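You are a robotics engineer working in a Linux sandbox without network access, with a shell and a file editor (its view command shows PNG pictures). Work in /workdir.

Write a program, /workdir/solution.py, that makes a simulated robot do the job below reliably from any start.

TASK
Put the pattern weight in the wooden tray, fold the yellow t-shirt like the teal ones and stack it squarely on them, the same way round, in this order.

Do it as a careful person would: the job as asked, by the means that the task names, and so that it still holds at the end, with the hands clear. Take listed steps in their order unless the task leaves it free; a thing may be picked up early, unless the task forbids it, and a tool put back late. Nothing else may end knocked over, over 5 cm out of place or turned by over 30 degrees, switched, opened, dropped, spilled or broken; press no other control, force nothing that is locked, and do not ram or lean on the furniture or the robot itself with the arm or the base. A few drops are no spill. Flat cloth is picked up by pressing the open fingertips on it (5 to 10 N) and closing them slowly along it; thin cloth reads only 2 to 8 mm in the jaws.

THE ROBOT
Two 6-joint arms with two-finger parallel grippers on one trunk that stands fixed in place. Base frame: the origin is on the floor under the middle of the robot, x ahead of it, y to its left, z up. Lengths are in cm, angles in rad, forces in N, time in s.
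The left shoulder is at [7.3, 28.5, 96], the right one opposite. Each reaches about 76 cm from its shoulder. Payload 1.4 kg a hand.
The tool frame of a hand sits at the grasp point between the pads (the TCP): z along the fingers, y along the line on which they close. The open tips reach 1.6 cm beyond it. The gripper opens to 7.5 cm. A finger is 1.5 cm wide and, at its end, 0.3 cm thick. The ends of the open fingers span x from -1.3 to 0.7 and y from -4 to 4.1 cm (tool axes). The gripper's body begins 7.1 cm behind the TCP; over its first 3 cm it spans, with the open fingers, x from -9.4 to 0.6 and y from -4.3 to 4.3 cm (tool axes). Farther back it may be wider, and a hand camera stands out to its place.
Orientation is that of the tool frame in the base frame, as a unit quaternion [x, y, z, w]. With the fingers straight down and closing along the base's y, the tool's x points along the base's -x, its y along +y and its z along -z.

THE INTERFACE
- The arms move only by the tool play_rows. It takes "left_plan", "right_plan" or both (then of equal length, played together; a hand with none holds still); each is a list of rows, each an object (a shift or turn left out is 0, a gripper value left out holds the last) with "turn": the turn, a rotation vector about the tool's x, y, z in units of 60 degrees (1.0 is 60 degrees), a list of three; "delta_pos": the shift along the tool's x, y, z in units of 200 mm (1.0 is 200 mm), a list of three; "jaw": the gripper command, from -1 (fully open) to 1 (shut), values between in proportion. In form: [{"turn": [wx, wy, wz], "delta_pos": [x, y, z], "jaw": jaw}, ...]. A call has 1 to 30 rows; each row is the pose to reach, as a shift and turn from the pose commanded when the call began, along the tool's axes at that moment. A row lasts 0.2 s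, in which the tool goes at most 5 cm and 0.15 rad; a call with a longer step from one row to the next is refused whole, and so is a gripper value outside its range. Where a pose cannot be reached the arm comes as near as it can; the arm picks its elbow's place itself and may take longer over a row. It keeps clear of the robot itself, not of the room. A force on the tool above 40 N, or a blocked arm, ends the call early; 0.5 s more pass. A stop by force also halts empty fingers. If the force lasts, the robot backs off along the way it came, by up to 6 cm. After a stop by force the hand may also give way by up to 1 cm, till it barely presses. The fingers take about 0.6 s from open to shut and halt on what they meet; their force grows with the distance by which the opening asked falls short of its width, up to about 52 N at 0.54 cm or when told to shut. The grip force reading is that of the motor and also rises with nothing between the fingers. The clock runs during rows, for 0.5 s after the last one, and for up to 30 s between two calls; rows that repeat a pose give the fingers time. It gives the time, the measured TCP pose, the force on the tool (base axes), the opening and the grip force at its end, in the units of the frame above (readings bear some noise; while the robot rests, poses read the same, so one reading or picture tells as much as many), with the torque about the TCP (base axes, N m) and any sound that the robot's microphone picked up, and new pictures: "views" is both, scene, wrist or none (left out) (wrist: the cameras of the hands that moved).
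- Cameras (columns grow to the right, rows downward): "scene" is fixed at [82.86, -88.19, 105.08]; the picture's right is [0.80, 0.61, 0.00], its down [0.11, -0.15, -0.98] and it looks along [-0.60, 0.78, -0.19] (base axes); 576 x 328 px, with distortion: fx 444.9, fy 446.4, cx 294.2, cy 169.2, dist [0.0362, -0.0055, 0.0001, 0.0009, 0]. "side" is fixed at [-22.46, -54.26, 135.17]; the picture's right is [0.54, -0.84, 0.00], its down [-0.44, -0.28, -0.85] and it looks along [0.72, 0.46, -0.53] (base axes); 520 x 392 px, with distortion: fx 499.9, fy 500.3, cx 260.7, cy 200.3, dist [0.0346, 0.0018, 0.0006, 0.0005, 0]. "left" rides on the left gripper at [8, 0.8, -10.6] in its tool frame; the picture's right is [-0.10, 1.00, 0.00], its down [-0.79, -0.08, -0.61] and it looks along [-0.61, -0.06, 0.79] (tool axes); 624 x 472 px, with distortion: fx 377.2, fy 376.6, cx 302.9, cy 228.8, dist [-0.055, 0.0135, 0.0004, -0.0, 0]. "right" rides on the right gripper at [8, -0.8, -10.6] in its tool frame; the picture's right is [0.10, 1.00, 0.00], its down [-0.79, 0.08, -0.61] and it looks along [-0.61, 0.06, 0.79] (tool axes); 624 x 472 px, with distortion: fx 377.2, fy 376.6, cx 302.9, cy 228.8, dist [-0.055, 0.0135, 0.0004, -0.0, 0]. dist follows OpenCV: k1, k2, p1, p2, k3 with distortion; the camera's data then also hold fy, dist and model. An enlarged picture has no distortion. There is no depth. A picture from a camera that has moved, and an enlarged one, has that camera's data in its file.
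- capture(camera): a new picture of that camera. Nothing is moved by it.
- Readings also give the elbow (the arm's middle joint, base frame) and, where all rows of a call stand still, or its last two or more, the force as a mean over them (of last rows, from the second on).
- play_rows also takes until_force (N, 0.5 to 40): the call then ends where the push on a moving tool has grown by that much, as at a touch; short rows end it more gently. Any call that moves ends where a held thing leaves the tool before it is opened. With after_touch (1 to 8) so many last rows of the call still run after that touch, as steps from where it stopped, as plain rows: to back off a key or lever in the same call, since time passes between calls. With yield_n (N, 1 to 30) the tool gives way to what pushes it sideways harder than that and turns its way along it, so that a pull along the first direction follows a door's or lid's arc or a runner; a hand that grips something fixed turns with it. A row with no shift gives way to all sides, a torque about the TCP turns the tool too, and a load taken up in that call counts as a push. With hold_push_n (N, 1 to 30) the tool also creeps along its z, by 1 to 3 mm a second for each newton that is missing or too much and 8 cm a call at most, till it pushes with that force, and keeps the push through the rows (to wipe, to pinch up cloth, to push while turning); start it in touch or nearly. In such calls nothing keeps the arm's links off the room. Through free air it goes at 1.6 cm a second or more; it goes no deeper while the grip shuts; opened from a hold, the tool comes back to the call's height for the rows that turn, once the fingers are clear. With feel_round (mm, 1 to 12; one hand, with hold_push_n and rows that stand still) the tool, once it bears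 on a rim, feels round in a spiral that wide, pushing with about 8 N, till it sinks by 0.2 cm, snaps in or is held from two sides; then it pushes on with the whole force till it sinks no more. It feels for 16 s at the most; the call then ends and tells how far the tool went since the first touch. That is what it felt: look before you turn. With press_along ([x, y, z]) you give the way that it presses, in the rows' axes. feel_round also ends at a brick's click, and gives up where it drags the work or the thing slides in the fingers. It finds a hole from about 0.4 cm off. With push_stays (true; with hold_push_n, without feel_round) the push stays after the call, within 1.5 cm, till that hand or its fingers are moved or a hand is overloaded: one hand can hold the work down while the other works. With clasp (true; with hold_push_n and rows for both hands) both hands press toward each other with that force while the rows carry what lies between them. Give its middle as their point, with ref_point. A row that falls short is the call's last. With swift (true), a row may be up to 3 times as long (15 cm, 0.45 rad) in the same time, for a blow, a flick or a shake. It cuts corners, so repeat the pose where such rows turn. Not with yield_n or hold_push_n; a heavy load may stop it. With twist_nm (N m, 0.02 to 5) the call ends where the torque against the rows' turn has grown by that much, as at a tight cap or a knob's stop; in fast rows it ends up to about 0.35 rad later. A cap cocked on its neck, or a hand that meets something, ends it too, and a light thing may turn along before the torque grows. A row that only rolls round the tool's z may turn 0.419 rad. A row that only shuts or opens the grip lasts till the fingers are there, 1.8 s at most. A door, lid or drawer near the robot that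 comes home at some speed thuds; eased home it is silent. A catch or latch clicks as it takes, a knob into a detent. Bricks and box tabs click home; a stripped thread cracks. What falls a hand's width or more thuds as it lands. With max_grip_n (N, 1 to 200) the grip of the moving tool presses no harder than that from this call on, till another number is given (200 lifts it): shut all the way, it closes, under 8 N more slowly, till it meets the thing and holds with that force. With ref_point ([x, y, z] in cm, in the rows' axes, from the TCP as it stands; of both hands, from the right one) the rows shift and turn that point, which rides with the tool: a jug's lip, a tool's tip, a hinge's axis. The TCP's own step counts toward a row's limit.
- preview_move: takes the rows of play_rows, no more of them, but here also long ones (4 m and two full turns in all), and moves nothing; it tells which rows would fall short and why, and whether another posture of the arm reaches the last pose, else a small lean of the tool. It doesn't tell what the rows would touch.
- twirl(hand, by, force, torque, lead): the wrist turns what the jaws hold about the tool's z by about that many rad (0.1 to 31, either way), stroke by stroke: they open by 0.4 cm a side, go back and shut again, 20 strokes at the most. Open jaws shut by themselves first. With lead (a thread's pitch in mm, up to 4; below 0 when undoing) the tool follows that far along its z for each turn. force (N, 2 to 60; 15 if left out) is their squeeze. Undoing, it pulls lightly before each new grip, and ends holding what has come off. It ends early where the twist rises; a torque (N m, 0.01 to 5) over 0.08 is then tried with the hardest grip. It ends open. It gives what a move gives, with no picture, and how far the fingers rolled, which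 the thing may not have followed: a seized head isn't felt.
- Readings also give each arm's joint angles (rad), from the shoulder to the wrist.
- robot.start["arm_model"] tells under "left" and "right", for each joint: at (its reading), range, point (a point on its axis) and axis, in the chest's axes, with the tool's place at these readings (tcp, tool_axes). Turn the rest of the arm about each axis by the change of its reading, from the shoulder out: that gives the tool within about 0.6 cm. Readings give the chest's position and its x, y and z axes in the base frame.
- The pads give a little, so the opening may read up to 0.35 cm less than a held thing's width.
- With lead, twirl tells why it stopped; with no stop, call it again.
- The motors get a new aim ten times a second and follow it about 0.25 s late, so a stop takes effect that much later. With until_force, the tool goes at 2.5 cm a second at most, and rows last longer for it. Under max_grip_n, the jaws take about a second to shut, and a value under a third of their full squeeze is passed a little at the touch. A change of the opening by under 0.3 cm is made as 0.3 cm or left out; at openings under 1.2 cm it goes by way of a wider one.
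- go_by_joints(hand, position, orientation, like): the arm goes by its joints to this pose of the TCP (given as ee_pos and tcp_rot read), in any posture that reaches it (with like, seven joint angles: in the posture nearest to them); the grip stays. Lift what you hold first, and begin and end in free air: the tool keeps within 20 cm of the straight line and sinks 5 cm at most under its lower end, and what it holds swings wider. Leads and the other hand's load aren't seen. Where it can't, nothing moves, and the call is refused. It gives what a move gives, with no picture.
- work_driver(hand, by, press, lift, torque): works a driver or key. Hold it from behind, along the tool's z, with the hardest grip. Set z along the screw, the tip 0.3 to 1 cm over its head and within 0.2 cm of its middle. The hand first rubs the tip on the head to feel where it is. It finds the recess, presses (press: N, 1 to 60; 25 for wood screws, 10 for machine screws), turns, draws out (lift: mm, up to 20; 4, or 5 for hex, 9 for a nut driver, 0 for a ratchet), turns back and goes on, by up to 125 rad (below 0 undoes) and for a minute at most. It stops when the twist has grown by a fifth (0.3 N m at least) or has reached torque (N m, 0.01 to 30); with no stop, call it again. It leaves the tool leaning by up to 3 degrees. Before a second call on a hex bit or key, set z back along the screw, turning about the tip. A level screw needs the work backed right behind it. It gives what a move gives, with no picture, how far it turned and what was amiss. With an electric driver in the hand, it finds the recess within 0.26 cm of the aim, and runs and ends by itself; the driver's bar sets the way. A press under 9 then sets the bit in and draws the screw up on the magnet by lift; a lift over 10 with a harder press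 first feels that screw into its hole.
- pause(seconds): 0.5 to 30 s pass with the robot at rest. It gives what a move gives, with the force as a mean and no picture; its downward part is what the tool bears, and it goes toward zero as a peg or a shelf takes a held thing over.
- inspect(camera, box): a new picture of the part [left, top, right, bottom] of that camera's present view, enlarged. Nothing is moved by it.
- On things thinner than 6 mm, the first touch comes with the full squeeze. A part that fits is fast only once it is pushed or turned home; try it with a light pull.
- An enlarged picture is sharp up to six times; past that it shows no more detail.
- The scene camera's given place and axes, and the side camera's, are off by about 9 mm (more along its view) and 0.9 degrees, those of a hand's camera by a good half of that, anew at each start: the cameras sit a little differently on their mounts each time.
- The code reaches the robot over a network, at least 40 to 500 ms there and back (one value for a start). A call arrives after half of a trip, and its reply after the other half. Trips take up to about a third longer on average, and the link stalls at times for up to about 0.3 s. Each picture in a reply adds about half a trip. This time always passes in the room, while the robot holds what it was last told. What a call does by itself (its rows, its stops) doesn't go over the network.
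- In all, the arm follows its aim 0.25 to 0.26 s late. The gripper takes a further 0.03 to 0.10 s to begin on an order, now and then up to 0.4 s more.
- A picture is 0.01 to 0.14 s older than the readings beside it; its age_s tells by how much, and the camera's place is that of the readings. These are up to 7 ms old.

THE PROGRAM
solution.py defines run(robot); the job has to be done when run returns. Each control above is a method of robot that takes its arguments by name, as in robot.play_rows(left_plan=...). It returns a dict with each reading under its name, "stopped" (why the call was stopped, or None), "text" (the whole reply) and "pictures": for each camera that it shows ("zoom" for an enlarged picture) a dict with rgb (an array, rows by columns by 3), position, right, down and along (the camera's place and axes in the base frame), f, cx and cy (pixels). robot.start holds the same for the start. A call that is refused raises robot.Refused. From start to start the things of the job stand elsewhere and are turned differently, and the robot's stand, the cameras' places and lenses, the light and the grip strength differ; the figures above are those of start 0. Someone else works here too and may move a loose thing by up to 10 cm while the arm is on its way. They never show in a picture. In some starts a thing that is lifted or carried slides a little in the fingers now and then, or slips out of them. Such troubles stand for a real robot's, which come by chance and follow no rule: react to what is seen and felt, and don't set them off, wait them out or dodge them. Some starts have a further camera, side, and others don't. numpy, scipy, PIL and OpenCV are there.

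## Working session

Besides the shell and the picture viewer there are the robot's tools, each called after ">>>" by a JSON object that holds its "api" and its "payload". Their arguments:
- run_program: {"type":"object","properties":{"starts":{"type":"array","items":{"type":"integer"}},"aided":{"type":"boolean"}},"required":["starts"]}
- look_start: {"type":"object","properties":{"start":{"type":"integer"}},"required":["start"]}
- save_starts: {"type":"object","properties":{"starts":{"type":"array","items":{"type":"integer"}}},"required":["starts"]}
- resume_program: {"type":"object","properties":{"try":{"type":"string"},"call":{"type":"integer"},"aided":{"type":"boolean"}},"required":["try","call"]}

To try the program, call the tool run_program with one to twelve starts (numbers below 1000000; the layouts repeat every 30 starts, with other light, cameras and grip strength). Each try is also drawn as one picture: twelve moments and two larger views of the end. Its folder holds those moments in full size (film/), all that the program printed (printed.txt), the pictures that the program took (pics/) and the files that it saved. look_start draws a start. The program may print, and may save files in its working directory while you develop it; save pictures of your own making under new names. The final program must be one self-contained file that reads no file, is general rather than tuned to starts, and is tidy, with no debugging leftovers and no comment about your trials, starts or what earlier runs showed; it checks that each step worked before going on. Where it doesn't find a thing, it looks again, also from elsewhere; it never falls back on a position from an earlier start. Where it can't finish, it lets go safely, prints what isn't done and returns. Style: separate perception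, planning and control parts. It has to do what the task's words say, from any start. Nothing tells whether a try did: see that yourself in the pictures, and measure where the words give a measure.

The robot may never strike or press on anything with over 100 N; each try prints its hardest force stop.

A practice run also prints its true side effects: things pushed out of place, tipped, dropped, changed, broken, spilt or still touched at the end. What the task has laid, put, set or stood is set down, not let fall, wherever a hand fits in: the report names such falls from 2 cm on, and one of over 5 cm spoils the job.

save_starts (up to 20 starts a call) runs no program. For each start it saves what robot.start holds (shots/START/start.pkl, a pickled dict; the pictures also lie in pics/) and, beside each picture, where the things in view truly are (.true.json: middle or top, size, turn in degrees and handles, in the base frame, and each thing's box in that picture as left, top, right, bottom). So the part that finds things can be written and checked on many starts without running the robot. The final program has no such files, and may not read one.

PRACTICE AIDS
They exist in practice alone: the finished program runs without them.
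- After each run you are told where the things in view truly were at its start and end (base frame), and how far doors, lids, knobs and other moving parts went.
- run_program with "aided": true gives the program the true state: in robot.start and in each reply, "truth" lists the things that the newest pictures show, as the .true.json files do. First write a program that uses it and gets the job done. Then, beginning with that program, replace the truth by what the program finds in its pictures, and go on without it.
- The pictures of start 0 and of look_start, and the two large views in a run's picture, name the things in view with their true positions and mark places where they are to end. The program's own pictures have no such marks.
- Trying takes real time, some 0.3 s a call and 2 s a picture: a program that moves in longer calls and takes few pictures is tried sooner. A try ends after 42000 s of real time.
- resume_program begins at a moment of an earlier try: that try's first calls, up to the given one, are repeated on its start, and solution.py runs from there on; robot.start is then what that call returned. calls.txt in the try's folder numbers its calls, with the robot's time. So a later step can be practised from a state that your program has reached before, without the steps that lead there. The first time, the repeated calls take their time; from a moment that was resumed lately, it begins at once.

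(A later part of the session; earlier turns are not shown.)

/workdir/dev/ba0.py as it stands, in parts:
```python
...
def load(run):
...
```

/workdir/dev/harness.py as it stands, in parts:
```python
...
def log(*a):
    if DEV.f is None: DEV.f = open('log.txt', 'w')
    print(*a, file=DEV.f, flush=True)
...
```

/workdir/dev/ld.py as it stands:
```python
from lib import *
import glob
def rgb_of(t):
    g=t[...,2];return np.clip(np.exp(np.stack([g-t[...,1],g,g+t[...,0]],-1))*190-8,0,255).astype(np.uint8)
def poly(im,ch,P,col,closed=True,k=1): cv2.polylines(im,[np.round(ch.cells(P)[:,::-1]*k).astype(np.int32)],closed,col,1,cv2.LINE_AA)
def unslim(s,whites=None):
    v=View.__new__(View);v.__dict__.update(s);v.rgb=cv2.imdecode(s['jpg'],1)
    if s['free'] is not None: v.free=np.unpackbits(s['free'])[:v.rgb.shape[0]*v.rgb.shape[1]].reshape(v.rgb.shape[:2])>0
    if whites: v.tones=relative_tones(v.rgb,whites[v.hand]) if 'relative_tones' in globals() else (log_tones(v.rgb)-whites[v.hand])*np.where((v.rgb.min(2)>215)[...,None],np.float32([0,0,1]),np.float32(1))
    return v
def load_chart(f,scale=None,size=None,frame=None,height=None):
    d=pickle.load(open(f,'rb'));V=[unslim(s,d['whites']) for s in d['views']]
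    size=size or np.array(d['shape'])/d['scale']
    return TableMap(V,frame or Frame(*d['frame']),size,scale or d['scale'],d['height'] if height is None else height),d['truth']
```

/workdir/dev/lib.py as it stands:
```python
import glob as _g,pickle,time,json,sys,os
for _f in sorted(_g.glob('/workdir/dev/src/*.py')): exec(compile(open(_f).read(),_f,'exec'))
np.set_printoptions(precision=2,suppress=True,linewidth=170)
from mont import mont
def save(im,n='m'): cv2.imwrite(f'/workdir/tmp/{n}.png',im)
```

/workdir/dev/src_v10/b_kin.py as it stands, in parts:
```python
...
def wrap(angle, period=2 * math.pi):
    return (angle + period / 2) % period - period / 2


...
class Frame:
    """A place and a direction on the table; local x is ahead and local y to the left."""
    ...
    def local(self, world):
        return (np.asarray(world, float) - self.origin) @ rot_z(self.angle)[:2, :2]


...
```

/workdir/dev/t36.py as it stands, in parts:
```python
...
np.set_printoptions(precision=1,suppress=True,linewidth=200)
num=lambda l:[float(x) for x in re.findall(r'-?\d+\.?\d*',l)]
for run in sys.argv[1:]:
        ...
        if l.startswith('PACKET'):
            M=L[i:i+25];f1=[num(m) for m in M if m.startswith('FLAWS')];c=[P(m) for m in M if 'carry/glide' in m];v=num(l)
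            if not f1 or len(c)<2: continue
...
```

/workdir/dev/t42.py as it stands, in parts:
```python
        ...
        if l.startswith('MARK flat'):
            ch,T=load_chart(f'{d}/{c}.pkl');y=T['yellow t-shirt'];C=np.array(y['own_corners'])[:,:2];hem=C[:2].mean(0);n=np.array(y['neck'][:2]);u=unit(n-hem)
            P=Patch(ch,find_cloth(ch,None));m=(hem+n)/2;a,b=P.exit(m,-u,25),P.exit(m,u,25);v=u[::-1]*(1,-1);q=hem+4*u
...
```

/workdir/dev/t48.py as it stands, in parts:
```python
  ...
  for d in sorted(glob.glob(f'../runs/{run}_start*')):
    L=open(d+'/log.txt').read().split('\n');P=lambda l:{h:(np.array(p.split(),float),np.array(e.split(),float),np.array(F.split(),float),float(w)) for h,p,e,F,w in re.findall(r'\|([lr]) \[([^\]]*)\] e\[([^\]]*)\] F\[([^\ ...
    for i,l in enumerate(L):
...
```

```bash
cd /workdir/dev; cat src/e_shirt.py
```

```text
# ======================================================================================
# Perception: how the shirt lies
# ======================================================================================

class Pattern:
    """The flat t-shirt: x runs from the hem's middle to the collar, y across."""
    LENGTH, HALF_WIDTH = 38.5, 13.5
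    HEM, ARMPIT, CUFF, SLEEVE_TIP, SHOULDER, NECK = np.array(
        [(0, HALF_WIDTH), (22.8, HALF_WIDTH), (22.3, 17.6), (29.0, 21.3), (34.7, 11.0), (LENGTH, 3.8)])
    SCALE, ORIGIN = 4, np.array([-25.0, -45.0])

    def __init__(self):
        half = np.array([self.HEM, self.ARMPIT, self.CUFF, self.SLEEVE_TIP, self.SHOULDER, self.NECK])
        self.outline = np.vstack([half, half[::-1] * (1, -1)])
        mask = np.zeros((85 * self.SCALE, 90 * self.SCALE), np.uint8)
        cv2.fillPoly(mask, [np.round((self.outline - self.ORIGIN)[:, ::-1] * self.SCALE).astype(np.int32)], 1)
        beyond = (ndimage.distance_transform_edt(1 - mask) - ndimage.distance_transform_edt(mask)) / self.SCALE
        slope = np.dstack(np.gradient(ndimage.gaussian_filter(beyond, 1.5)))
        self.field = np.dstack([beyond, slope / (np.linalg.norm(slope, axis=-1, keepdims=True) + 1e-6)])

    def lookup(self, points):
        """For points in the pattern's frame: how far outside its outline, and the outline's normal."""
        cells = np.clip(np.round((points - self.ORIGIN) * self.SCALE).astype(int), 0, np.array(self.field.shape[:2]) - 1)
        found = self.field[cells[..., 0], cells[..., 1]]
        return found[..., 0], found[..., 1:]

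    def agreement(self, points, normals):
        """How well outline points follow the pattern's; those inside it may be folds and cost nothing."""
        beyond, own = self.lookup(points)
        along = np.clip((own * normals).sum(-1), 0, 1) ** 6
        return np.exp(-beyond ** 2 / 1.6) * along - 0.3 * np.clip(beyond - 0.7, 0, 4)

    def fit(self, patch, angles=np.radians(np.arange(0, 360, 6))):
        """The frame in which the pattern best explains a patch of cloth, and the length of outline that it explains."""
        points, normals = patch.rim(1.0)
        middle = np.array([0.55 * self.LENGTH, 0.0])

        def best_of(angles, centre, offsets):
            grid = np.array(list(itertools.product(offsets, repeat=2)))
            results = []
            for angle in angles:
                frame = Frame(centre, angle)
                scores = self.agreement(frame.local(points) + middle - grid[:, None], normals @ rot_z(angle)[:2, :2]).sum(1)
                results.append((scores.max(), angle, frame.world(grid[scores.argmax()])))
            return sorted(results, key=lambda result: -result[0])

        rough = best_of(angles, patch.middle, np.arange(-9, 9.1, 1.0))[:4]
        fine = [best_of(angle + np.radians(np.arange(-4, 5)), centre, np.arange(-1.25, 1.3, 0.25))[0] for _, angle, centre in rough]
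        score, angle, centre = max(fine, key=lambda result: result[0])
        return Frame(Frame(centre, angle).world(-middle), angle), score


PATTERN = Pattern()


def far_corners(patch, last_held):
    """Two points of a heap that stick out and lie far apart, the sharper one first.

    If the frame is given across which the cloth has last hung, one of them has hung low.
    """
    points, _ = patch.rim(0.5)
    kernel = disc(3.5 * patch.chart.scale)
    sharp = 0.5 - patch.chart.sample(cv2.filter2D(patch.mask.astype(np.float32), -1, kernel / kernel.sum()), points)
    low = np.abs(last_held.local(points)[:, 0]) if last_held else np.zeros(len(points))
    score = np.linalg.norm(points[:, None] - points, axis=-1) + 25 * (sharp[:, None] + sharp) + 3 * np.maximum(low[:, None], low)
    return points[sorted(np.unravel_index(score.argmax(), score.shape), key=lambda k: -sharp[k])]


def end_corners(patch, angle):
    """The two corners of the straightest edge that faces about this way, the left one first."""
    points, normals = patch.rim(0.5)
    edges = []
    for turn in np.radians(np.arange(-45, 46, 3)):
        behind = (points @ heading(angle + turn)).max() - points @ heading(angle + turn)
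        support = np.exp(-(behind / 1.6) ** 2) * np.clip(normals @ heading(angle + turn), 0, 1) ** 4
        edges.append((support.sum() * math.cos(0.8 * turn), angle + turn))
    local = Frame(patch.middle, max(edges)[1]).local(points)
    behind = local[:, 0].max() - local[:, 0]
    return points[[np.argmax(side * local[:, 1] - 0.9 * behind - np.maximum(behind - 5, 0)) for side in (1, -1)]]


def find_neckline(views, top, height, width):
    """Looks for the dark arc of a front neckline near a frame on a shirt's top edge that points out of the collar.

    The arc is so wide a line. Gives how dark it is, and the frame that fits it best.
    """
    chart = TableMap(views, Frame(top.world((-4, 0)), top.angle), (20, 20), 8, height)
    shifts = np.array(list(itertools.product(np.arange(-2.5, 2.6, 0.25), repeat=2)))
    turns = np.radians([-12, 0, 12])
    arc = np.array([[(-0.5, 0) - headings(np.radians(np.arange(-70, 71, 5))) * (np.array([6.2, 5.0]) + beside) @ rot_z(turn)[:2, :2].T
                     for beside in (-width, 0, width)] for turn in turns])
    places = top.world(shifts[:, None, None, None] + arc)
    results = []
    for layer, weight in zip(chart.layers, chart.weights):
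        light = chart.sample(ndimage.gaussian_filter(layer[..., 2], width * chart.scale / 4), places)
        clear = chart.sample((weight > 0) & ~is_bare(layer), places).min(2) > 0.9
        darker = np.minimum(light[:, :, 0], light[:, :, 2]) - light[:, :, 1]
        scores = (np.clip(darker, -0.05, 0.08) * clear).mean(-1)
        shift, turn = np.unravel_index(scores.argmax(), scores.shape)
        results.append((scores.max(), Frame(top.world(shifts[shift]), top.angle + turns[turn])))
    return max(results, key=lambda result: result[0])


class Lie:
    """How the shirt lies: its patch, the pattern's frame on it, and the length of outline that the pattern explains."""
    BODY = np.array(list(itertools.product(np.arange(3, 32, 1.5), np.arange(-10.5, 10.6, 1.0))))
    MIDDLE = np.array(list(itertools.product(np.arange(4, 32, 0.5), np.arange(-10, 10.1, 0.25))))
    NECKLINE = 0.042

    def __init__(self, patch, frame, score=0.0):
        self.patch, self.frame, self.score = patch, frame, score
        self.along, self.across = heading(frame.angle), heading(frame.angle + math.pi / 2)

    @classmethod
    def fitted(cls, patch, expected):
        """With its collar in about the expected direction, unless another fits much better."""
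        fits = [PATTERN.fit(patch, expected + np.radians(np.arange(*turns, 6))) for turns in ((-48, 49), (54, 307))]
        return cls(patch, *fits[int(fits[1][1] > fits[0][1] + 12)])

    def centred(self):
        """With the frame moved to the middle of the hem and between the shoulders, once the sides are folded in."""
        hem = self.patch.exit(self.frame.world((12, self.middle_line(16, 36))), -self.along, 20)
        return Lie(self.patch, Frame(hem, self.frame.angle))

    def middle_line(self, first, last):
        """How far to the left of the frame the cloth's middle lies on a stretch of its length."""
        return np.median([self.extent(1, x, x + 2)[1] - self.extent(-1, x, x + 2)[1] for x in range(first, last, 2)]) / 2

    def cover(self):
        """The share of the pattern's body on which there is cloth."""
        return float((self.patch.distance(self.frame.world(self.BODY)) < 0).mean())

    def creases(self):
        """The share of the body on which narrow shades show creases."""
        chart, places = self.patch.chart, self.frame.world(self.MIDDLE)
        shades, weights = [], []
        for layer, weight in zip(chart.layers, chart.weights):
            fine, coarse = (ndimage.gaussian_filter(layer[..., 2], width * chart.scale) for width in (0.25, 0.9))
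            shades.append(np.abs(chart.sample(fine - coarse, places)))
            weights.append(chart.sample(weight * ndimage.minimum_filter(weight > 0, 4 * chart.scale), places))
        return float((weighted_median(np.array(shades), np.array(weights)) > 0.05).mean())

    def extent(self, side, first, last):
        """The outermost point on one side within a stretch of the pattern's length, as its x and its distance from the middle."""
        local = self.frame.local(self.patch.outline) * (1, side)
        return local[np.argmax(local[:, 1] - 100 * ((local[:, 0] < first) | (local[:, 0] > last)))]

    def neckline(self):
        top = Frame(self.frame.world((PATTERN.LENGTH, 0)), self.frame.angle)
        return find_neckline(self.patch.chart.views, top, 0.6, 0.5)[0]

    def is_face_up(self):
        return self.neckline() > self.NECKLINE

    def corner(self, start, end, side, reach, inset):
        """From a place of the pattern on toward one end of the cloth and then toward one side, keeping so far inside."""
        place = self.patch.exit(self.frame.world(start), end * self.along, 24) - inset[0] * end * self.along
        return self.patch.exit(place, side * self.across, reach) - inset[1] * side * self.across

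    def hem_corner(self, side, inset=(1.2, 1.6)):
        return self.corner((19, 10.5 * side), -1, side, 7, inset)

    def shoulder(self, side):
        return self.corner((26, 9.5 * side), 1, side, 3.5, (1.3, 1.6))


def collar_darkness(views, box, height):
    """How plainly a neckline shows at the front end of a folded shirt."""
    return find_neckline(views, Frame(box.frame.world((PILE_SIZE[0] / 2 - 0.3, 0)), box.frame.angle), height, 0.8)[0]


def turned_to_collar(views, outline, height, expected):
    """The box of a folded shirt, pointing to the end where its collar shows; in doubt, in the expected direction."""
    boxes = [square_up(outline, expected + quarter * math.pi / 2) for quarter in range(4)]
    return max(boxes, key=lambda box: collar_darkness(views, box, height) + 0.008 * math.cos(box.frame.angle - expected))


class Packet:
    """The folded shirt: its patch, and its box, which points to the collar."""
    SIZE = np.array([19.9, 18.0])

    def __init__(self, patch, angle):
        self.patch, self.box = patch, square_up(patch.outline, angle)

    def flaws(self):
        """How far it is off in size, in squareness and by what sticks out, as shares of what a neat fold allows."""
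        outline = self.patch.outline
        return np.array([*np.abs(self.box.size - self.SIZE) / 2.5, (1 - self.patch.area / self.box.size.prod()) / 0.2,
                         fit_box(outline).distance(outline).max() / 1.6])

    def flaw_when_carried(self):
        """The worst flaw to be expected on the pile: carrying shakes the far end out, but a wide fold is loose and spreads further."""
        return max(*self.flaws() * (0.65, 1.0, 1.0, 0.7), 2 * (self.box.size[1] - self.SIZE[1]) / 2.5)

    def collar_flaw(self):
        """How faintly the collar shows, or how far off the middle, as a share of what a neat fold allows."""
        chart, frame = self.patch.chart, self.box.frame
        top = Frame(frame.world((self.box.size[0] / 2 - 0.3, 0)), frame.angle)
        darkness, neck = find_neckline(chart.views, top, chart.height + 0.5, 0.5)
        return max(1.9 - darkness / 0.04, abs(frame.local(neck.origin)[1]) / 2.0)

    def misfit(self, pile):
        """How far its edges lie within or beyond those of the pile, as a share of what a neat stack allows."""
        low, high = np.percentile(pile.local(self.patch.outline), [2, 98], axis=0)
        beyond = np.array([-low, high]) - self.SIZE / 2
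        return max(beyond.max() / 2.0, -beyond.min() / 2.5)
```

```bash
cd /workdir/dev; cat t40.py; python3 t40.py 046; python3 st.py 046 230 6 all
```

```text
from ld import *
import re
def shade(ch,places):
    S,W=[],[]
    for layer,weight in zip(ch.layers,ch.weights):
        f,c=(ndimage.gaussian_filter(layer[...,2],w*ch.scale) for w in (0.25,0.9))
        S.append(np.abs(ch.sample(f-c,places)));W.append(ch.sample(weight*ndimage.minimum_filter(weight>0,4*ch.scale),places))
    return weighted_median(np.array(S),np.array(W))
for run in sys.argv[1:]:
  for d in sorted(glob.glob(f'../runs/{run}_start*')):
    for f in sorted(glob.glob(d+'/ch*flaw.pkl')):
        ch,T=load_chart(f);a=0
        for l in open(d+'/log.txt'):
            if l.startswith('PILE'): a=math.radians(float(l.split(']')[1].split()[0]))
            if l.startswith('CHART') and f.split('/')[-1][:-4] in l: break
        if 'yellow t-shirt' not in T: continue
        y=T['yellow t-shirt'];t=T['folded teal t-shirt'];F=Frame(np.array(t['centre'][:2]),math.radians(t['yaw']+90))
        P=Packet(Patch(ch,find_cloth(ch,None)),a);b=P.box
        g=np.array(list(itertools.product(np.arange(-7,1,0.25),np.arange(-6,6.1,0.25))));s=shade(ch,b.frame.world(g))
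        nk=find_neckline(ch.views,Frame(b.frame.world((b.size[0]/2-0.3,0)),b.frame.angle),ch.height+0.5,0.5)
        C=F.local(np.array(y['corners'])[:,:2])
        print(d[8:],f[-13:-9],'top %.1f'%(y['top_z']-78),'open',y['lies_open'],'neck',F.local(y['neck'][:2]).round(1),'z%.1f'%(y['neck'][2]-78),'x',C[:,0].min().round(1),C[:,0].max().round(1),'y',C[:,1].min().round(1),C[:,1].max().round(1),'| size',b.size.round(1),'j%.1f'%(P.flaws()[3]*2.2),'cr %.2f'%(s>0.05).mean(),'n%.3f'%nk[0],(b.frame.local(nk[1].origin)-(b.size[0]/2,0)).round(1))
046_start160 ch19 top 3.8 open 0.27 neck [ 8.3 -1.6] z1.6 x -9.9 9.0 y -8.5 8.8 | size [17.9 17. ] j1.1 cr 0.27 n0.074 [0.4 0. ]
046_start160 ch20 top 3.8 open 0.27 neck [ 8.2 -1.5] z1.6 x -9.9 9.1 y -8.5 8.8 | size [17.9 16.9] j1.1 cr 0.20 n0.076 [0.4 0.2]
046_start168 ch23 top 4.3 open 0.29 neck [8.6 0.5] z0.7 x -8.6 7.8 y -9.8 9.8 | size [18.4 19.8] j1.5 cr 0.10 n0.058 [0.7 1.8]
046_start168 ch24 top 4.3 open 0.29 neck [8.6 0.6] z0.7 x -8.8 7.6 y -9.8 9.0 | size [18.2 19.5] j1.6 cr 0.19 n0.044 [0.9 1.7]
046_start179 ch14 top 3.9 open 0.28 neck [ 8. -0.] z0.6 x -8.3 10.7 y -10.6 8.9 | size [18.5 18.9] j1.0 cr 0.13 n0.056 [-0.8  1. ]
046_start179 ch15 top 3.9 open 0.29 neck [ 8. -0.] z0.6 x -8.1 10.6 y -10.6 8.5 | size [18.8 18.7] j1.1 cr 0.05 n0.074 [-0.8  1. ]
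046_start184 ch17 top 4.1 open 0.29 neck [ 9.1 -0.8] z1.5 x -7.4 10.6 y -8.3 9.0 | size [18.1 18.3] j0.6 cr 0.26 n0.044 [-0.5 -0.3]
046_start184 ch32 top 4.4 open 0.28 neck [8.7 2.7] z1.2 x -8.3 9.6 y -10.0 8.5 | size [18.7 18.5] j1.3 cr 0.23 n0.030 [-0.8  2.5]
046_start187 ch25 top 3.9 open 0.28 neck [8.8 0.9] z1.1 x -8.0 9.6 y -7.6 10.0 | size [17.9 19.2] j1.1 cr 0.25 n0.038 [-0.  -0.2]
046_start188 ch16 top 4.1 open 0.31 neck [7. 2.] z0.9 x -8.5 11.4 y -10.8 9.0 | size [19.4 19.5] j2.4 cr 0.32 n0.073 [-2.6  2.5]
046_start188 ch31 top 4.0 open 0.31 neck [8.9 3.7] z0.8 x -7.9 10.5 y -8.9 9.5 | size [17.6 21.3] j1.1 cr 0.09 n0.045 [0.2 1.5]
046_start189 ch09 top 3.7 open 0.29 neck [10.1  2.3] z-0.1 x -8.9 10.5 y -6.8 9.7 | size [19.1 18.6] j1.8 cr 0.05 n0.049 [2. 2.]
046_start189 ch29 top 4.9 open 0.27 neck [8. 5.] z0.2 x -9.3 7.7 y -10.4 9.5 | size [19.2 19.3] j2.3 cr 0.42 n0.025 [0.9 2.5]
046_start191 ch17 top 3.4 open 0.3 neck [ 8.7 -0.4] z0.8 x -8.9 9.8 y -10.4 9.0 | size [17.9 18.8] j0.9 cr 0.09 n0.042 [0.7 0.2]
046_start191 ch18 top 3.4 open 0.3 neck [ 8.7 -0.3] z0.8 x -9.0 9.8 y -10.5 9.2 | size [18.1 18.8] j1.0 cr 0.10 n0.050 [0.5 0.3]
046_start192 ch14 top 5.0 open 0.28 neck [10.4  1.6] z1.2 x -7.1 9.9 y -10.5 9.3 | size [18. 19.] j1.2 cr 0.39 n0.039 [1.2 2.5]
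046_start192 ch39 top 4.4 open 0.29 neck [8.8 4.9] z1.7 x -8.2 10.1 y -8.6 9.5 | size [18.2 19.5] j1.1 cr 0.03 n0.049 [-0.1  2.3]
046_start195 ch15 top 3.7 open 0.28 neck [ 8.5 -1.9] z1.4 x -9.4 8.9 y -8.6 10.6 | size [18.4 19.5] j2.5 cr 0.11 n0.050 [ 0.2 -1.2]
046_start195 ch34 top 3.9 open 0.33 neck [6.2 0.5] z0.6 x -8.8 11.0 y -10.0 10.4 | size [19.  20.3] j1.0 cr 0.35 n0.040 [-2.8  0.7]
046_start197 ch18 top 4.1 open 0.26 neck [ 8.7 -0.7] z0.9 x -8.4 9.8 y -8.0 8.8 | size [18. 17.] j1.1 cr 0.05 n0.049 [0.2 0.2]
046_start197 ch19 top 4.1 open 0.26 neck [ 8.7 -0.7] z0.8 x -8.4 9.8 y -8.0 8.8 | size [18.2 17. ] j1.0 cr 0.05 n0.048 [0.2 0.2]
046_start199 ch13 top 5.2 open 0.28 neck [8.6 1.9] z1.9 x -8.0 10.1 y -8.4 9.7 | size [18.5 19.1] j1.9 cr 0.42 n0.071 [-1.6  1.5]
046_start199 ch14 top 5.1 open 0.29 neck [8.4 1.9] z1.9 x -8.2 10.2 y -8.3 9.7 | size [18.5 19.2] j1.8 cr 0.40 n0.070 [-1.5  1.5]
```

View /workdir/tmp/m.png

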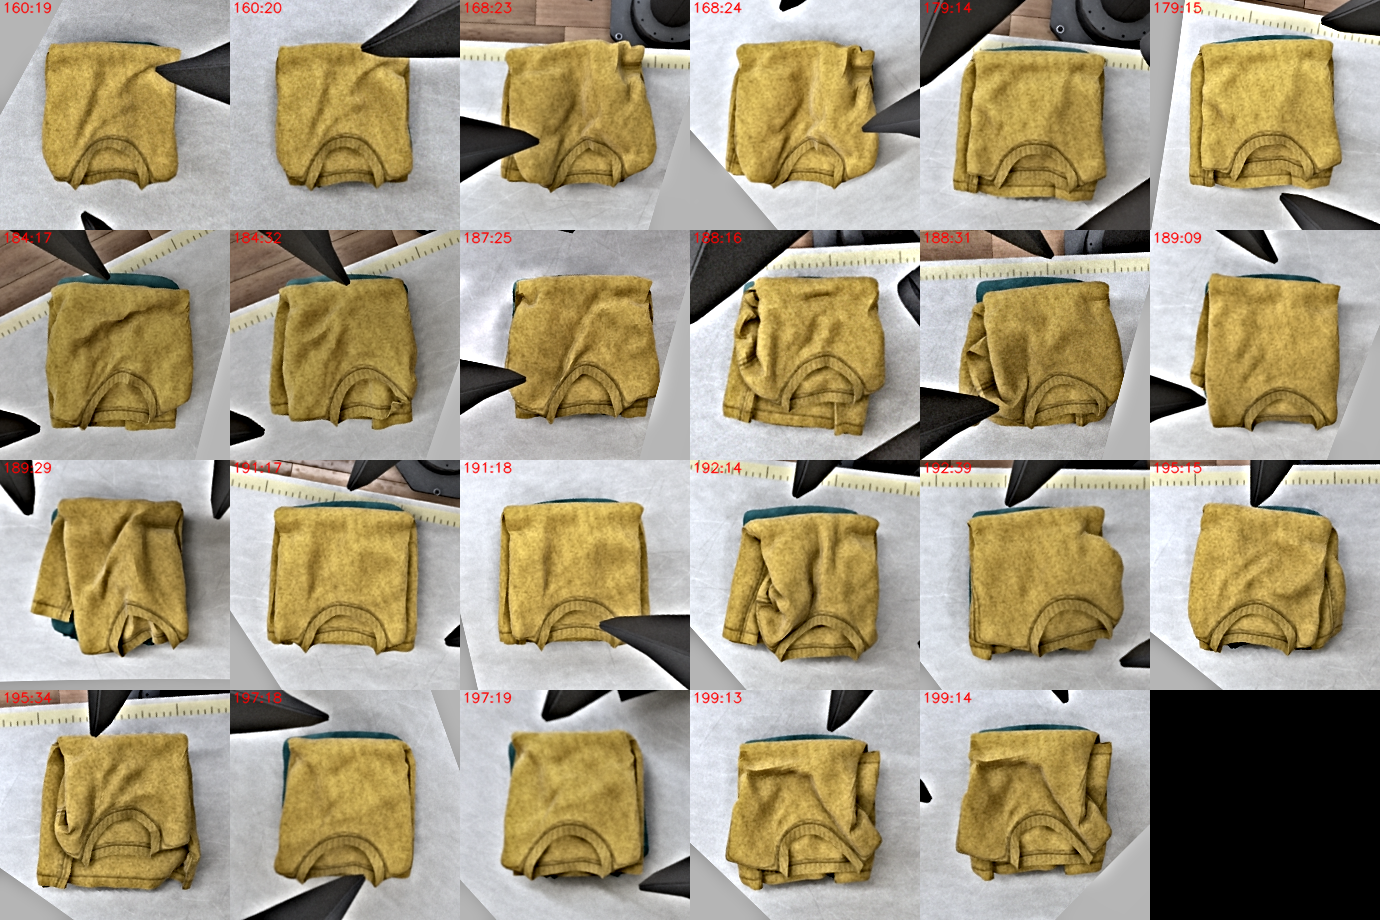

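```bash
cd /workdir/dev; cat t44.py; python3 t44.py 045 046; cat ld.py
```

```text
# roll: hands at grip/end vs true neck before/after
from ld import *
import re
for run in sys.argv[1:]:
  for d in sorted(glob.glob(f'../runs/{run}_start*')):
    L=open(d+'/log.txt').read().split('\n');ch=None
    for i,l in enumerate(L):
        if l.startswith('CHART'): ch=l.split()[1]
        if not l.startswith('PROFILE'): continue
        G=E=None;nx=None;W=None
        for m in L[i+1:]:
            h=re.findall(r'\|([lr]) \[([^\]]*)\] e\[([^\]]*)\] F\[[^\]]*\] w([\d.]+)',m)
            if m.startswith('PINCH'): ang=re.findall(r'array\(\[\s*(-?\d+),\s*(-?\d+),\s*(-?\d+)\]',m)
            if 'pinch/follow' in m: G=np.array([x[1].split() for x in h],float);W=[x[3] for x in h]
            if 'roll_collar/glide' in m: E=np.array([x[1].split() for x in h],float);W2=[x[3] for x in h];e=np.array([x[2].split() for x in h],float)
            if m.startswith('CHART'): nx=m.split()[1];break
        if E is None or nx is None: continue
        c0,T0=load_chart(f'{d}/{ch}.pkl');c1,T1=load_chart(f'{d}/{nx}.pkl');y0,y1=T0['yellow t-shirt'],T1['yellow t-shirt']
        hem=np.array(y0['own_corners'])[:2,:2].mean(0);n0=np.array(y0['neck'][:2]);
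        F=Frame(G[:,:2].mean(0),bearing(E[:,:2].mean(0)-G[:,:2].mean(0)))
        o=F.local(c0.outline(find_cloth(c0,None)));mid=lambda x:(o[np.abs(o[:,0]-x)<1,1].max()+o[np.abs(o[:,0]-x)<1,1].min())/2
        print(d[8:],nx[:4],'ang',[list(map(int,a)) for a in ang],'w',*W,*W2,'apart %.1f %.1f'%(length(G[0]-G[1]),length(E[0]-E[1])),'way %.1f'%length(E[:,:2].mean(0)-G[:,:2].mean(0)),'neck0',F.local(n0).round(1),'neck1',(F.local(y1['neck'][:2])-F.local(E[:,:2].mean(0))).round(1),'mid',np.round([mid(x) for x in (2,8,16,24,30)],1))
045_start160 ch17 ang [[-88, 38, 0], [92, 23, 0]] w 0.28 0.23 0.25 0.23 apart 8.5 8.2 way 30.1 neck0 [-3.2 -0.4] neck1 [-1.1 -1.4] mid [-0.5 -0.1  0.2 -0.2 -0.7]
045_start161 ch09 ang [[-91, 29, 0], [89, 29, 0]] w 0.32 0.25 0.30 0.25 apart 8.2 9.8 way 32.2 neck0 [-1.3  0.4] neck1 [ 3.1 -0.5] mid [ 0.3  0.3  0.  -0.4 -0.2]
045_start161 ch23 ang [[-92, 32, 0], [88, 32, 0]] w 0.21 0.23 0.19 0.23 apart 6.8 8.6 way 32.6 neck0 [-0.7 -0.6] neck1 [ 2.4 -1.4] mid [-0.4 -0.3  0.1  0.4  0.5]
045_start167 ch18 ang [[-53, 44, 0], [106, 10, -2]] w 0.18 0.26 0.18 0.26 apart 10.3 10.8 way 32.3 neck0 [-1.4  0.4] neck1 [-1.4 -0.2] mid [0.3 0.3 0.2 0.  0.9]
045_start168 ch12 ang [[-80, 29, 0], [100, 29, 0]] w 0.35 0.70 0.32 0.26 apart 8.7 9.2 way 32.8 neck0 [-1.3  1.1] neck1 [4.5 0.1] mid [0.2 1.  1.2 0.8 0.6]
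045_start173 ch08 ang [[-115, 9, 0], [59, 47, 0]] w 0.23 0.18 0.23 0.18 apart 10.2 10.9 way 31.8 neck0 [-2.8 -0.3] neck1 [3.1 0.7] mid [-0.4 -0.1  0.1  0.2  0.6]
045_start182 ch13 ang [[-71, 29, 0], [109, 29, 0]] w 0.31 0.24 0.31 0.20 apart 8.1 9.3 way 30.1 neck0 [-0.6 -0.4] neck1 [ 4.8 -0.3] mid [-0.3  0.2  0.6  0.9  1.1]
045_start183 ch11 ang [[-80, 29, 0], [100, 29, 0]] w 0.22 0.22 0.22 0.21 apart 8.6 9.4 way 31.6 neck0 [-1.2 -1.1] neck1 [-0.4 -2.1] mid [-0.4 -0.1 -0.  -0.   0.1]
045_start183 ch22 ang [[-79, 29, 0], [101, 29, 0]] w 0.43 0.18 0.42 0.18 apart 8.1 9.1 way 31.3 neck0 [-1.3 -1.1] neck1 [ 4.2 -1.9] mid [ 0.3  0.1 -0.1  0.1  0.1]
045_start184 ch25 ang [[-114, 13, 0], [63, 44, 0]] w 0.36 0.32 0.18 0.29 apart 8.8 10.0 way 29.7 neck0 [-1.4  0. ] neck1 [-0.8  1.3] mid [-1.1 -0.7 -0.  -0.2  0.4]
045_start184 ch41 ang [[-114, 14, 0], [62, 44, 0]] w 0.40 0.58 0.14 0.32 apart 8.2 9.6 way 30.9 neck0 [-1.7  0.3] neck1 [-0.7  1.3] mid [-1.2 -0.9  0.2  0.   0.7]
045_start185 ch11 ang [[-87, 26, 0], [93, 26, 0]] w 0.70 0.50 0.36 0.42 apart 9.9 10.3 way 33.1 neck0 [-2.8 -0.3] neck1 [ 4.  -0.2] mid [-0.2 -0.3  0.   0.1  0.1]
045_start185 ch29 ang [[-86, 26, 0], [94, 26, 0]] w 0.56 0.26 0.50 0.24 apart 9.4 10.4 way 31.8 neck0 [-3.3 -0.7] neck1 [ 3.4 -1.4] mid [ 0.  -0.4 -0.3 -0.1 -0. ]
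045_start188 ch11 ang [[-65, 29, 0], [115, 30, 0]] w 0.22 0.33 0.22 0.22 apart 8.4 9.0 way 33.1 neck0 [-1.4  0.9] neck1 [-0.2  0.6] mid [0.5 0.6 0.5 0.4 1.4]
045_start188 ch26 ang [[-70, 29, 0], [110, 30, 0]] w 0.44 0.33 0.41 0.33 apart 8.1 9.5 way 31.6 neck0 [-1.5 -0.3] neck1 [ 0.7 -3. ] mid [0.5 0.7 0.7 0.3 0.1]
046_start160 ch17 ang [[-86, 32, 0], [94, 32, 0]] w 0.44 0.39 0.18 0.23 apart 7.7 8.9 way 31.7 neck0 [-3.2 -0.9] neck1 [ 2.4 -2.5] mid [ 0.1 -0.1  0.1  0.2  0.7]
046_start168 ch21 ang [[-78, 32, 0], [102, 32, 0]] w 0.35 0.45 0.32 0.38 apart 8.2 9.6 way 31.1 neck0 [-1.6 -0.5] neck1 [ 1.2 -0.2] mid [1.5 1.  1.3 1.  0.7]
046_start179 ch12 ang [[-82, 32, 0], [98, 32, 0]] w 0.17 0.53 0.17 0.45 apart 8.8 10.0 way 31.4 neck0 [-2.1  0.6] neck1 [2.3 0.1] mid [-0.   0.1  0.4  0.3  0.7]
046_start184 ch15 ang [[-109, 14, 1], [55, 44, 0]] w 0.22 0.40 0.22 0.36 apart 8.9 9.5 way 32.4 neck0 [-1.5 -1.3] neck1 [-0.8 -0.2] mid [-0.9 -1.5 -1.7 -1.2 -0.5]
046_start184 ch30 ang [[-116, 8, 0], [60, 42, 0]] w 0.18 0.29 0.18 0.29 apart 10.1 12.0 way 31.4 neck0 [-2.   0.4] neck1 [0.2 3.5] mid [-1.  -0.7 -0.5 -0.4 -0.2]
046_start187 ch07 ang [[-90, 32, 0], [90, 32, 0]] w 0.23 0.38 0.21 0.38 apart 8.3 10.7 way 31.4 neck0 [-3.1  0. ] neck1 [ 5.1 -0.2] mid [-0.1  0.2  0.3  0.3  0.1]
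046_start187 ch23 ang [[-90, 32, 0], [90, 32, 0]] w 0.29 0.27 0.29 0.27 apart 7.4 9.0 way 30.2 neck0 [-2.6 -1.3] neck1 [ 0.2 -2.8] mid [-0.2  0.4  0.8  0.6  0.3]
046_start187 ch43 ang [[-89, 34, 0], [91, 34, 0]] w 0.19 0.29 0.19 0.29 apart 6.2 7.7 way 33.0 neck0 [-1.9 -0.1] neck1 [1.6 0.1] mid [ 0.4  0.  -0.1 -0.2 -0. ]
046_start188 ch14 ang [[-68, 33, 0], [112, 33, 0]] w 0.18 0.22 0.18 0.18 apart 7.3 7.6 way 32.0 neck0 [-0.7 -0.1] neck1 [-1.8 -0.3] mid [ 0.6 -0.3  0.1 -0.1  0.4]
046_start188 ch29 ang [[-66, 32, 0], [114, 32, 0]] w 0.44 0.26 0.44 0.22 apart 8.1 9.4 way 30.0 neck0 [-0.9  0.3] neck1 [ 2.3 -0.2] mid [-0.3  0.  -0.1  0.   0.4]
046_start189 ch07 ang [[-83, 32, 0], [97, 32, 0]] w 0.33 0.41 0.22 0.37 apart 7.5 9.4 way 31.3 neck0 [-4.4  0.6] neck1 [-0.7  0.9] mid [0.5 0.4 0.7 1.  1.2]
046_start189 ch27 ang [[-77, 32, 0], [103, 32, 0]] w 0.22 0.41 0.22 0.41 apart 8.6 10.4 way 33.3 neck0 [-4.2  1.6] neck1 [3.  3.2] mid [0.8 1.  1.4 1.4 1.2]
046_start191 ch15 ang [[-91, 32, 0], [89, 32, 0]] w 0.19 0.47 0.19 0.45 apart 9.0 10.7 way 32.7 neck0 [-1.5 -0.2] neck1 [ 2.9 -0.4] mid [ 0.1 -0.   0.5  0.4  0.3]
046_start192 ch12 ang [[-78, 32, 0], [102, 32, 0]] w 0.19 0.28 0.19 0.26 apart 8.3 8.9 way 32.1 neck0 [-1.1  0.1] neck1 [ 0.4 -0. ] mid [0.2 1.1 1.4 1.2 1. ]
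046_start192 ch37 ang [[-80, 32, 0], [100, 32, 0]] w 0.30 0.26 0.30 0.25 apart 9.2 10.2 way 30.9 neck0 [-1.6  1.8] neck1 [3.9 1.5] mid [ 0.2 -0.1  0.1  0.  -1.1]
046_start195 ch13 ang [[-91, 32, 0], [89, 32, 0]] w 0.65 0.19 0.27 0.16 apart 7.4 8.8 way 32.7 neck0 [-1.6 -0.3] neck1 [ 2.7 -0.4] mid [0.  0.2 0.5 0.5 0.2]
046_start195 ch32 ang [[-88, 32, 0], [92, 32, 0]] w 0.16 0.24 0.16 0.24 apart 7.2 8.4 way 30.4 neck0 [-1.6  0.2] neck1 [-1.   0.4] mid [0.4 0.6 0.5 0.4 0.5]
046_start197 ch16 ang [[-47, 46, 0], [103, 13, -3]] w 0.28 0.23 0.20 0.23 apart 9.3 9.9 way 33.5 neck0 [-1.3  0.3] neck1 [-0.1 -0.7] mid [1.5 1.7 2.1 2.2 2. ]
046_start199 ch11 ang [[-91, 32, 0], [89, 32, 0]] w 0.22 0.58 0.22 0.29 apart 7.9 9.0 way 31.8 neck0 [-2.4 -0.4] neck1 [ 0.1 -0.5] mid [0.4 0.7 0.1 0.4 0.4]
from lib import *
import glob
def rgb_of(t):
    g=t[...,2];return np.clip(np.exp(np.stack([g-t[...,1],g,g+t[...,0]],-1))*190-8,0,255).astype(np.uint8)
def poly(im,ch,P,col,closed=True,k=1): cv2.polylines(im,[np.round(ch.cells(P)[:,::-1]*k).astype(np.int32)],closed,col,1,cv2.LINE_AA)
def unslim(s,whites=None):
    v=View.__new__(View);v.__dict__.update(s);v.rgb=cv2.imdecode(s['jpg'],1)
    if s['free'] is not None: v.free=np.unpackbits(s['free'])[:v.rgb.shape[0]*v.rgb.shape[1]].reshape(v.rgb.shape[:2])>0
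    if whites: v.tones=relative_tones(v.rgb,whites[v.hand]) if 'relative_tones' in globals() else (log_tones(v.rgb)-whites[v.hand])*np.where((v.rgb.min(2)>215)[...,None],np.float32([0,0,1]),np.float32(1))
    return v
def load_chart(f,scale=None,size=None,frame=None,height=None):
    d=pickle.load(open(f,'rb'));V=[unslim(s,d['whites']) for s in d['views']]
    size=size or np.array(d['shape'])/d['scale']
    return TableMap(V,frame or Frame(*d['frame']),size,scale or d['scale'],d['height'] if height is None else height),d['truth']
```

```bash
cd /workdir/dev; python3 mh.py 046 230 6 184:29,30 188:13,14,28,29 189:6,7,26,27 192:11,12,36,37 195:31,32 199:10,11 191:14,15 179:11,12 160:16,17
```

```text
(no output)
```

View /workdir/tmp/m.png

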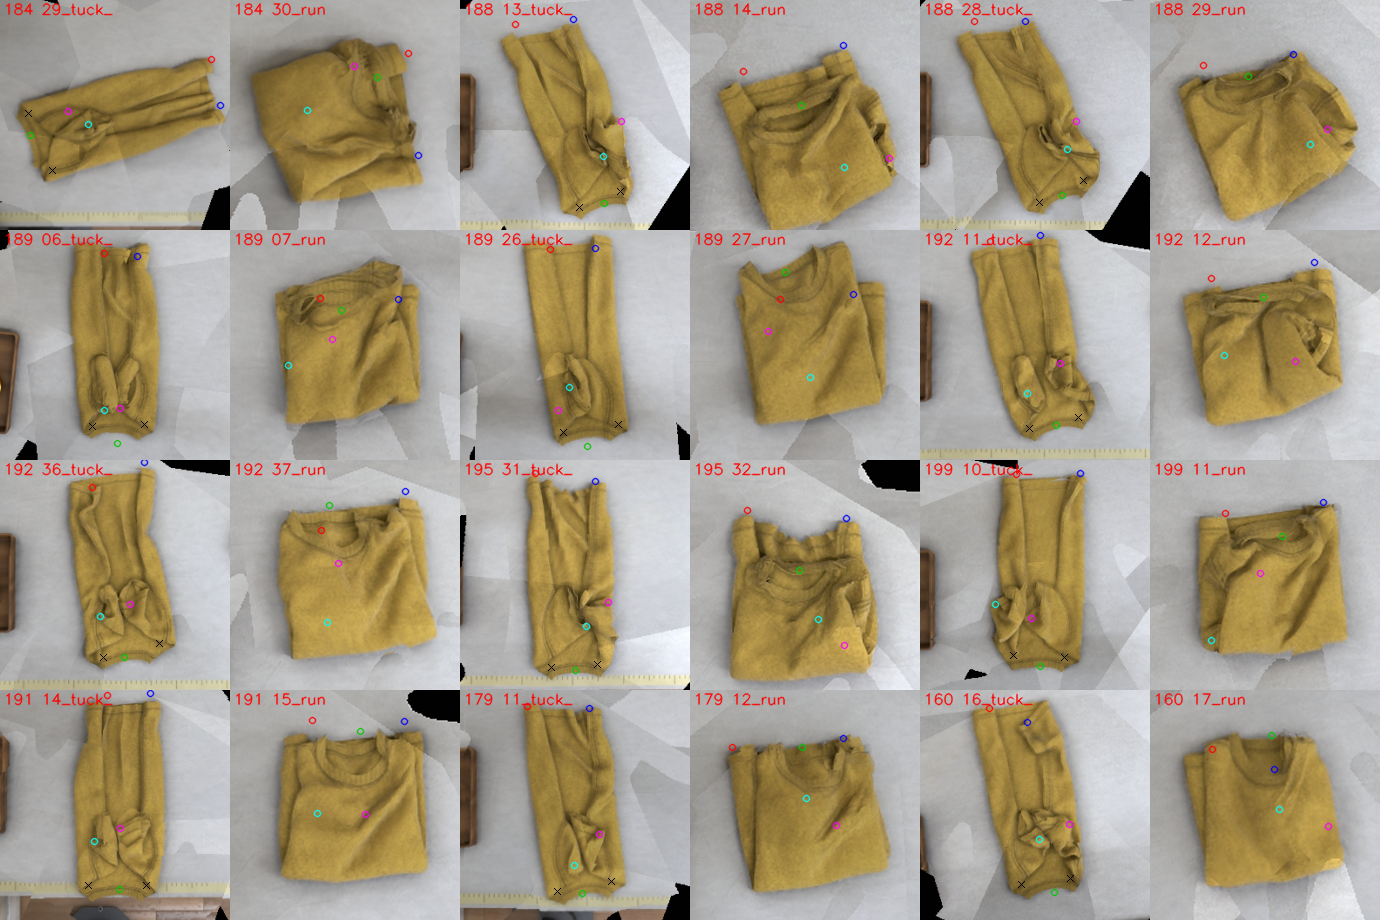

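```bash
cd /workdir/dev; cat > t49.py <<'E'
# stack: change of neck-vs-hem offset through lay_on
from ld import *
import re
np.set_printoptions(precision=1,suppress=True,linewidth=200,sign=' ')
P=lambda l:[(np.array(p.split(),float),np.array(e.split(),float),np.array(F.split(),float),float(w)) for h,p,e,F,w in re.findall(r'\|([lr]) \[([^\]]*)\] e\[([^\]]*)\] F\[([^\]]*)\] w([\d.]+)',l)]
tr=lambda d,c:pickle.load(open(f'{d}/{c}.pkl','rb'))['truth']
R=[]
for run in sys.argv[1:]:
  for d in sorted(glob.glob(f'../runs/{run}_start*')):
    L=open(d+'/log.txt').read().split('\n');ch=None
    for i,l in enumerate(L):
        if l.startswith('CHART'): ch=l.split()[1]
        if not l.startswith('PACKET'): continue
        v=[float(x) for x in re.findall(r'-?\d+\.?\d*',l)];A=Frame(np.array(v[1:3]),math.radians(v[3]));B=Frame(np.array(v[6:8]),math.radians(v[8]));G=[];nx=None;C=[]
        for m in L[i+1:]:
            if 'pinch/follow' in m: G.append(P(m))
            if 'carry/glide' in m: C.append(P(m))
            if m.startswith('PINCH'): W=np.array([[float(x) for x in s.split(',')] for s in re.findall(r"\(array\(\[([^\]]*)\]",m)])
            if m.startswith('CHART'): nx=m.split()[1];break
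        if not nx or len(C)<2: continue
        y0,y1=tr(d,ch).get('yellow t-shirt'),tr(d,nx).get('yellow t-shirt')
        if not y0: continue
        def off(F,y): c=F.local(np.array(y['own_corners'])[:,:2]);n=F.local(y['neck'][:2]);return n,c[:2].mean(0)
        (n0,h0),(n1,h1)=off(A,y0),off(B,y1);T=A.local([g[0][:2] for g in G[-1]]);W=A.local(W)
        R.append([(n0-h0)[1],(n1-h1)[1],W[0,0]-W[1,0],T[0,0]-T[1,0],G[-1][0][3]-G[-1][1][3],G[-1][0][0][2]-G[-1][1][0][2],C[-1][0][0][2]-C[-1][1][0][2],wrap(B.angle-A.angle),n1[1]-n0[1],h1[1]-h0[1]])
        print(d[8:].replace('_start',' '),nx[2:4],'n-h %4.1f -> %4.1f'%tuple(R[-1][:2]),'dn',n1-n0,'dh',h1-h0,'dxW %4.1f dxT %4.1f'%tuple(R[-1][2:4]),'apart %.1f'%(T[0,1]-T[1,1]),'w %.2f %.2f'%(G[-1][0][3],G[-1][1][3]),'z',np.array([g[0][2] for g in G[-1]]),'turn %.0f'%math.degrees(R[-1][7]),len(G))
R=np.array(R);D=R[:,1]-R[:,0];print(D.mean().round(2),D.std().round(2),R[:,:2].std(0),[round(np.corrcoef(D,R[:,k])[0,1],2) for k in range(R.shape[1])])
E
python3 t49.py 043 044 045 046
```

```text
044 115 12 n-h  0.3 -> -0.4 dn [ 1.1  0.6] dh [ 3.3  1.4] dxW  0.0 dxT -0.0 apart 11.0 w 0.73 0.51 z [ 0.3 -0. ] turn 5 2
044 115 25 n-h  0.9 ->  1.0 dn [-0.4  0.7] dh [ 2.2  0.5] dxW  0.3 dxT  0.2 apart 11.0 w 0.49 0.57 z [ 0.2  0.2] turn 11 2
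044 134 11 n-h -0.6 ->  3.1 dn [-0.5  1.3] dh [ 0.9 -2.5] dxW -0.0 dxT -0.4 apart 11.2 w 0.55 0.73 z [ 0.7  0.6] turn 4 2
044 149 11 n-h -1.9 -> -0.7 dn [ 2.7  0.3] dh [ 0.9 -0.8] dxW  0.2 dxT  0.1 apart 11.7 w 0.79 0.54 z [ 1.   0.4] turn -3 2
044 156 17 n-h -1.4 -> -2.6 dn [ 0.4  0. ] dh [ 2.8  1.2] dxW  0.0 dxT  0.5 apart 11.2 w 0.70 0.72 z [ 0.6  0.5] turn 18 2
044 34 16 n-h  3.5 ->  4.4 dn [ 5.6 -0.6] dh [ 2.2 -1.5] dxW -1.0 dxT -0.3 apart 10.9 w 0.49 0.53 z [ 0.8  0.7] turn 42 2
044 50 12 n-h -0.2 ->  2.6 dn [ 3.7  0.3] dh [ 1.  -2.5] dxW  1.0 dxT  1.4 apart 11.4 w 0.67 0.50 z [ 0.1 -0. ] turn -1 2
044 54 14 n-h -0.6 ->  4.3 dn [-0.8  2.7] dh [ 0.2 -2.1] dxW  0.1 dxT -0.0 apart 11.6 w 0.68 0.57 z [ 0.  -0.1] turn 4 2
044 57 22 n-h -1.4 ->  0.8 dn [-0.7  0.5] dh [ 0.9 -1.7] dxW  0.7 dxT  0.7 apart 11.4 w 0.67 0.55 z [ 0.7  0.7] turn 6 2
044 61 13 n-h -0.1 -> -2.4 dn [ 0.5 -1.7] dh [ 0.1  0.6] dxW -0.0 dxT -1.3 apart 10.5 w 0.62 0.83 z [ 0.8  0.2] turn -3 5
044 83 32 n-h  0.3 ->  0.1 dn [ 3.9  0.3] dh [ 0.5  0.4] dxW -0.4 dxT  0.0 apart 11.2 w 0.65 0.72 z [ 0.7  0.7] turn 53 2
045 161 11 n-h  1.3 ->  4.0 dn [ 0.6  2.5] dh [ 0.  -0.2] dxW -0.5 dxT -0.7 apart 10.6 w 0.53 0.51 z [ 0.7  0.3] turn 5 2
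045 161 25 n-h -0.9 ->  3.0 dn [-0.3  2.2] dh [ 0.6 -1.6] dxW  0.6 dxT  0.1 apart 11.8 w 0.57 0.61 z [ 0.4  0.5] turn -3 2
045 167 20 n-h -2.2 -> -0.5 dn [ 6.5  1.7] dh [ 1.9  0. ] dxW -0.6 dxT -1.4 apart 10.8 w 0.51 0.62 z [ 1.   0.6] turn -32 2
045 168 14 n-h -1.1 ->  2.3 dn [ 0.3  2.1] dh [ 1.8 -1.3] dxW -0.4 dxT -0.1 apart 12.0 w 0.58 0.64 z [ 0.3  0.1] turn -2 2
045 173 10 n-h -0.2 ->  0.0 dn [-0.1 -1. ] dh [ 0.9 -1.3] dxW -0.1 dxT  0.3 apart 11.8 w 0.60 0.60 z [ 0.3  0.1] turn 51 2
045 182 15 n-h -1.0 ->  0.8 dn [-0.5  0.9] dh [ 1.  -0.9] dxW -0.4 dxT -0.4 apart 12.2 w 0.65 0.71 z [-0.1 -0.4] turn -16 2
045 183 24 n-h -2.0 ->  0.4 dn [ 0.3  0.4] dh [ 0.5 -2. ] dxW  0.8 dxT  0.6 apart 10.9 w 0.62 0.67 z [ 0.2 -0.2] turn -11 2
045 185 13 n-h -0.7 -> -1.3 dn [ 1.9 -1.2] dh [ 0.3 -0.6] dxW  0.8 dxT  0.8 apart 11.5 w 0.54 0.60 z [ 0.7  0.3] turn 5 2
045 185 31 n-h -0.9 -> -0.1 dn [ 0.3 -0.1] dh [ 0.5 -0.9] dxW  0.5 dxT  0.7 apart 11.6 w 0.62 0.64 z [ 0.6  0.2] turn 1 2
045 188 13 n-h -0.4 ->  6.3 dn [ 2.5  4.1] dh [ 2.  -2.5] dxW -1.0 dxT -1.2 apart 11.3 w 0.63 0.74 z [ 0.6  0.1] turn -32 2
046 160 19 n-h -3.8 ->  0.1 dn [-0.1  0.9] dh [ 2.  -3.1] dxW  0.2 dxT  0.4 apart 11.7 w 0.67 0.69 z [ 0.1 -0.3] turn -1 2
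046 168 23 n-h  1.6 ->  2.2 dn [ 3.4  1.3] dh [ 0.8  0.7] dxW -0.6 dxT -0.7 apart 11.7 w 0.45 0.58 z [ 0.3  0.4] turn -6 2
046 179 14 n-h -1.6 ->  2.5 dn [ 0.8  0.9] dh [ 1.7 -3.2] dxW  0.0 dxT -0.6 apart 11.4 w 0.56 0.73 z [ 0.5  0.7] turn -4 2
046 184 17 n-h -1.4 ->  0.7 dn [ 5.6 -1.5] dh [ 2.9 -3.5] dxW -0.4 dxT -0.4 apart 10.6 w 0.65 0.65 z [ 0.7  1.5] turn 55 2
046 184 32 n-h  4.1 ->  4.3 dn [ 4.6 -1.5] dh [ 1.6 -1.6] dxW -1.9 dxT -1.0 apart 10.6 w 0.58 0.61 z [ 0.6  0.9] turn 57 2
046 187 25 n-h -2.7 -> -0.5 dn [ 4.1  2.6] dh [ 0.7  0.4] dxW -0.6 dxT -0.2 apart 11.2 w 0.73 0.63 z [ 0.7  0.5] turn -5 2
046 188 16 n-h  1.1 ->  4.2 dn [ 3.2  1.1] dh [ 0.6 -2.1] dxW -0.7 dxT -0.9 apart 10.6 w 0.70 0.67 z [ 0.6 -0. ] turn -24 2
046 188 31 n-h  0.8 ->  5.4 dn [ 2.4  2.1] dh [ 1.7 -2.5] dxW -1.6 dxT -1.6 apart 11.1 w 0.63 0.37 z [ 0.5  0.1] turn -22 2
046 189 09 n-h  2.3 ->  5.1 dn [ 4.4  1.5] dh [ 0.2 -1.3] dxW -0.0 dxT -0.5 apart 10.8 w 0.59 0.63 z [ 0.9  0.3] turn -14 2
046 189 29 n-h  3.2 ->  6.7 dn [-1.7  2. ] dh [-0.3 -1.4] dxW -0.3 dxT -0.6 apart 10.8 w 0.78 0.67 z [ 1.2  0.2] turn -12 2
046 191 17 n-h -0.2 ->  1.7 dn [ 0.8  0.4] dh [ 0.3 -1.4] dxW -0.2 dxT -0.5 apart 11.8 w 0.60 0.66 z [ 0.5  0.3] turn 7 2
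046 192 14 n-h  0.6 ->  4.1 dn [ 5.   1.7] dh [ 0.5 -1.7] dxW -1.2 dxT -1.4 apart 10.5 w 0.62 0.82 z [ 0.3 -0.2] turn -4 2
046 192 39 n-h  4.0 ->  6.7 dn [ 0.1  3.1] dh [ 2.1  0.4] dxW -0.6 dxT -0.6 apart 12.6 w 0.54 0.45 z [ 0.2  0.1] turn -6 2
046 195 15 n-h -1.0 -> -2.7 dn [ 0.8 -0.9] dh [ 1.3  0.8] dxW  1.0 dxT  1.4 apart 11.1 w 0.65 0.62 z [ 0.6  0.4] turn 3 2
046 195 34 n-h -0.4 -> -0.3 dn [ 3.4 -0.2] dh [ 1.2 -0.2] dxW -1.1 dxT -0.2 apart 11.0 w 0.65 0.54 z [ 0.6  0.4] turn -3 2
046 197 18 n-h -4.1 -> -0.5 dn [ 3.9  2.6] dh [ 3.2 -1. ] dxW -0.3 dxT -0.7 apart 11.3 w 0.60 0.65 z [ 1.1  0.3] turn -52 2
046 199 13 n-h -0.7 ->  2.9 dn [ 3.4  3.2] dh [ 1.6 -0.4] dxW -0.2 dxT -0.4 apart 12.2 w 0.54 0.56 z [ 0.1  0.1] turn -2 2
1.98 1.97 [ 1.9  2.6] [np.float64(-0.11), np.float64(0.69), np.float64(-0.19), np.float64(-0.33), np.float64(0.03), np.float64(0.12), np.float64(-0.12), np.float64(-0.45), np.float64(0.77), np.float64(-0.7)]
```

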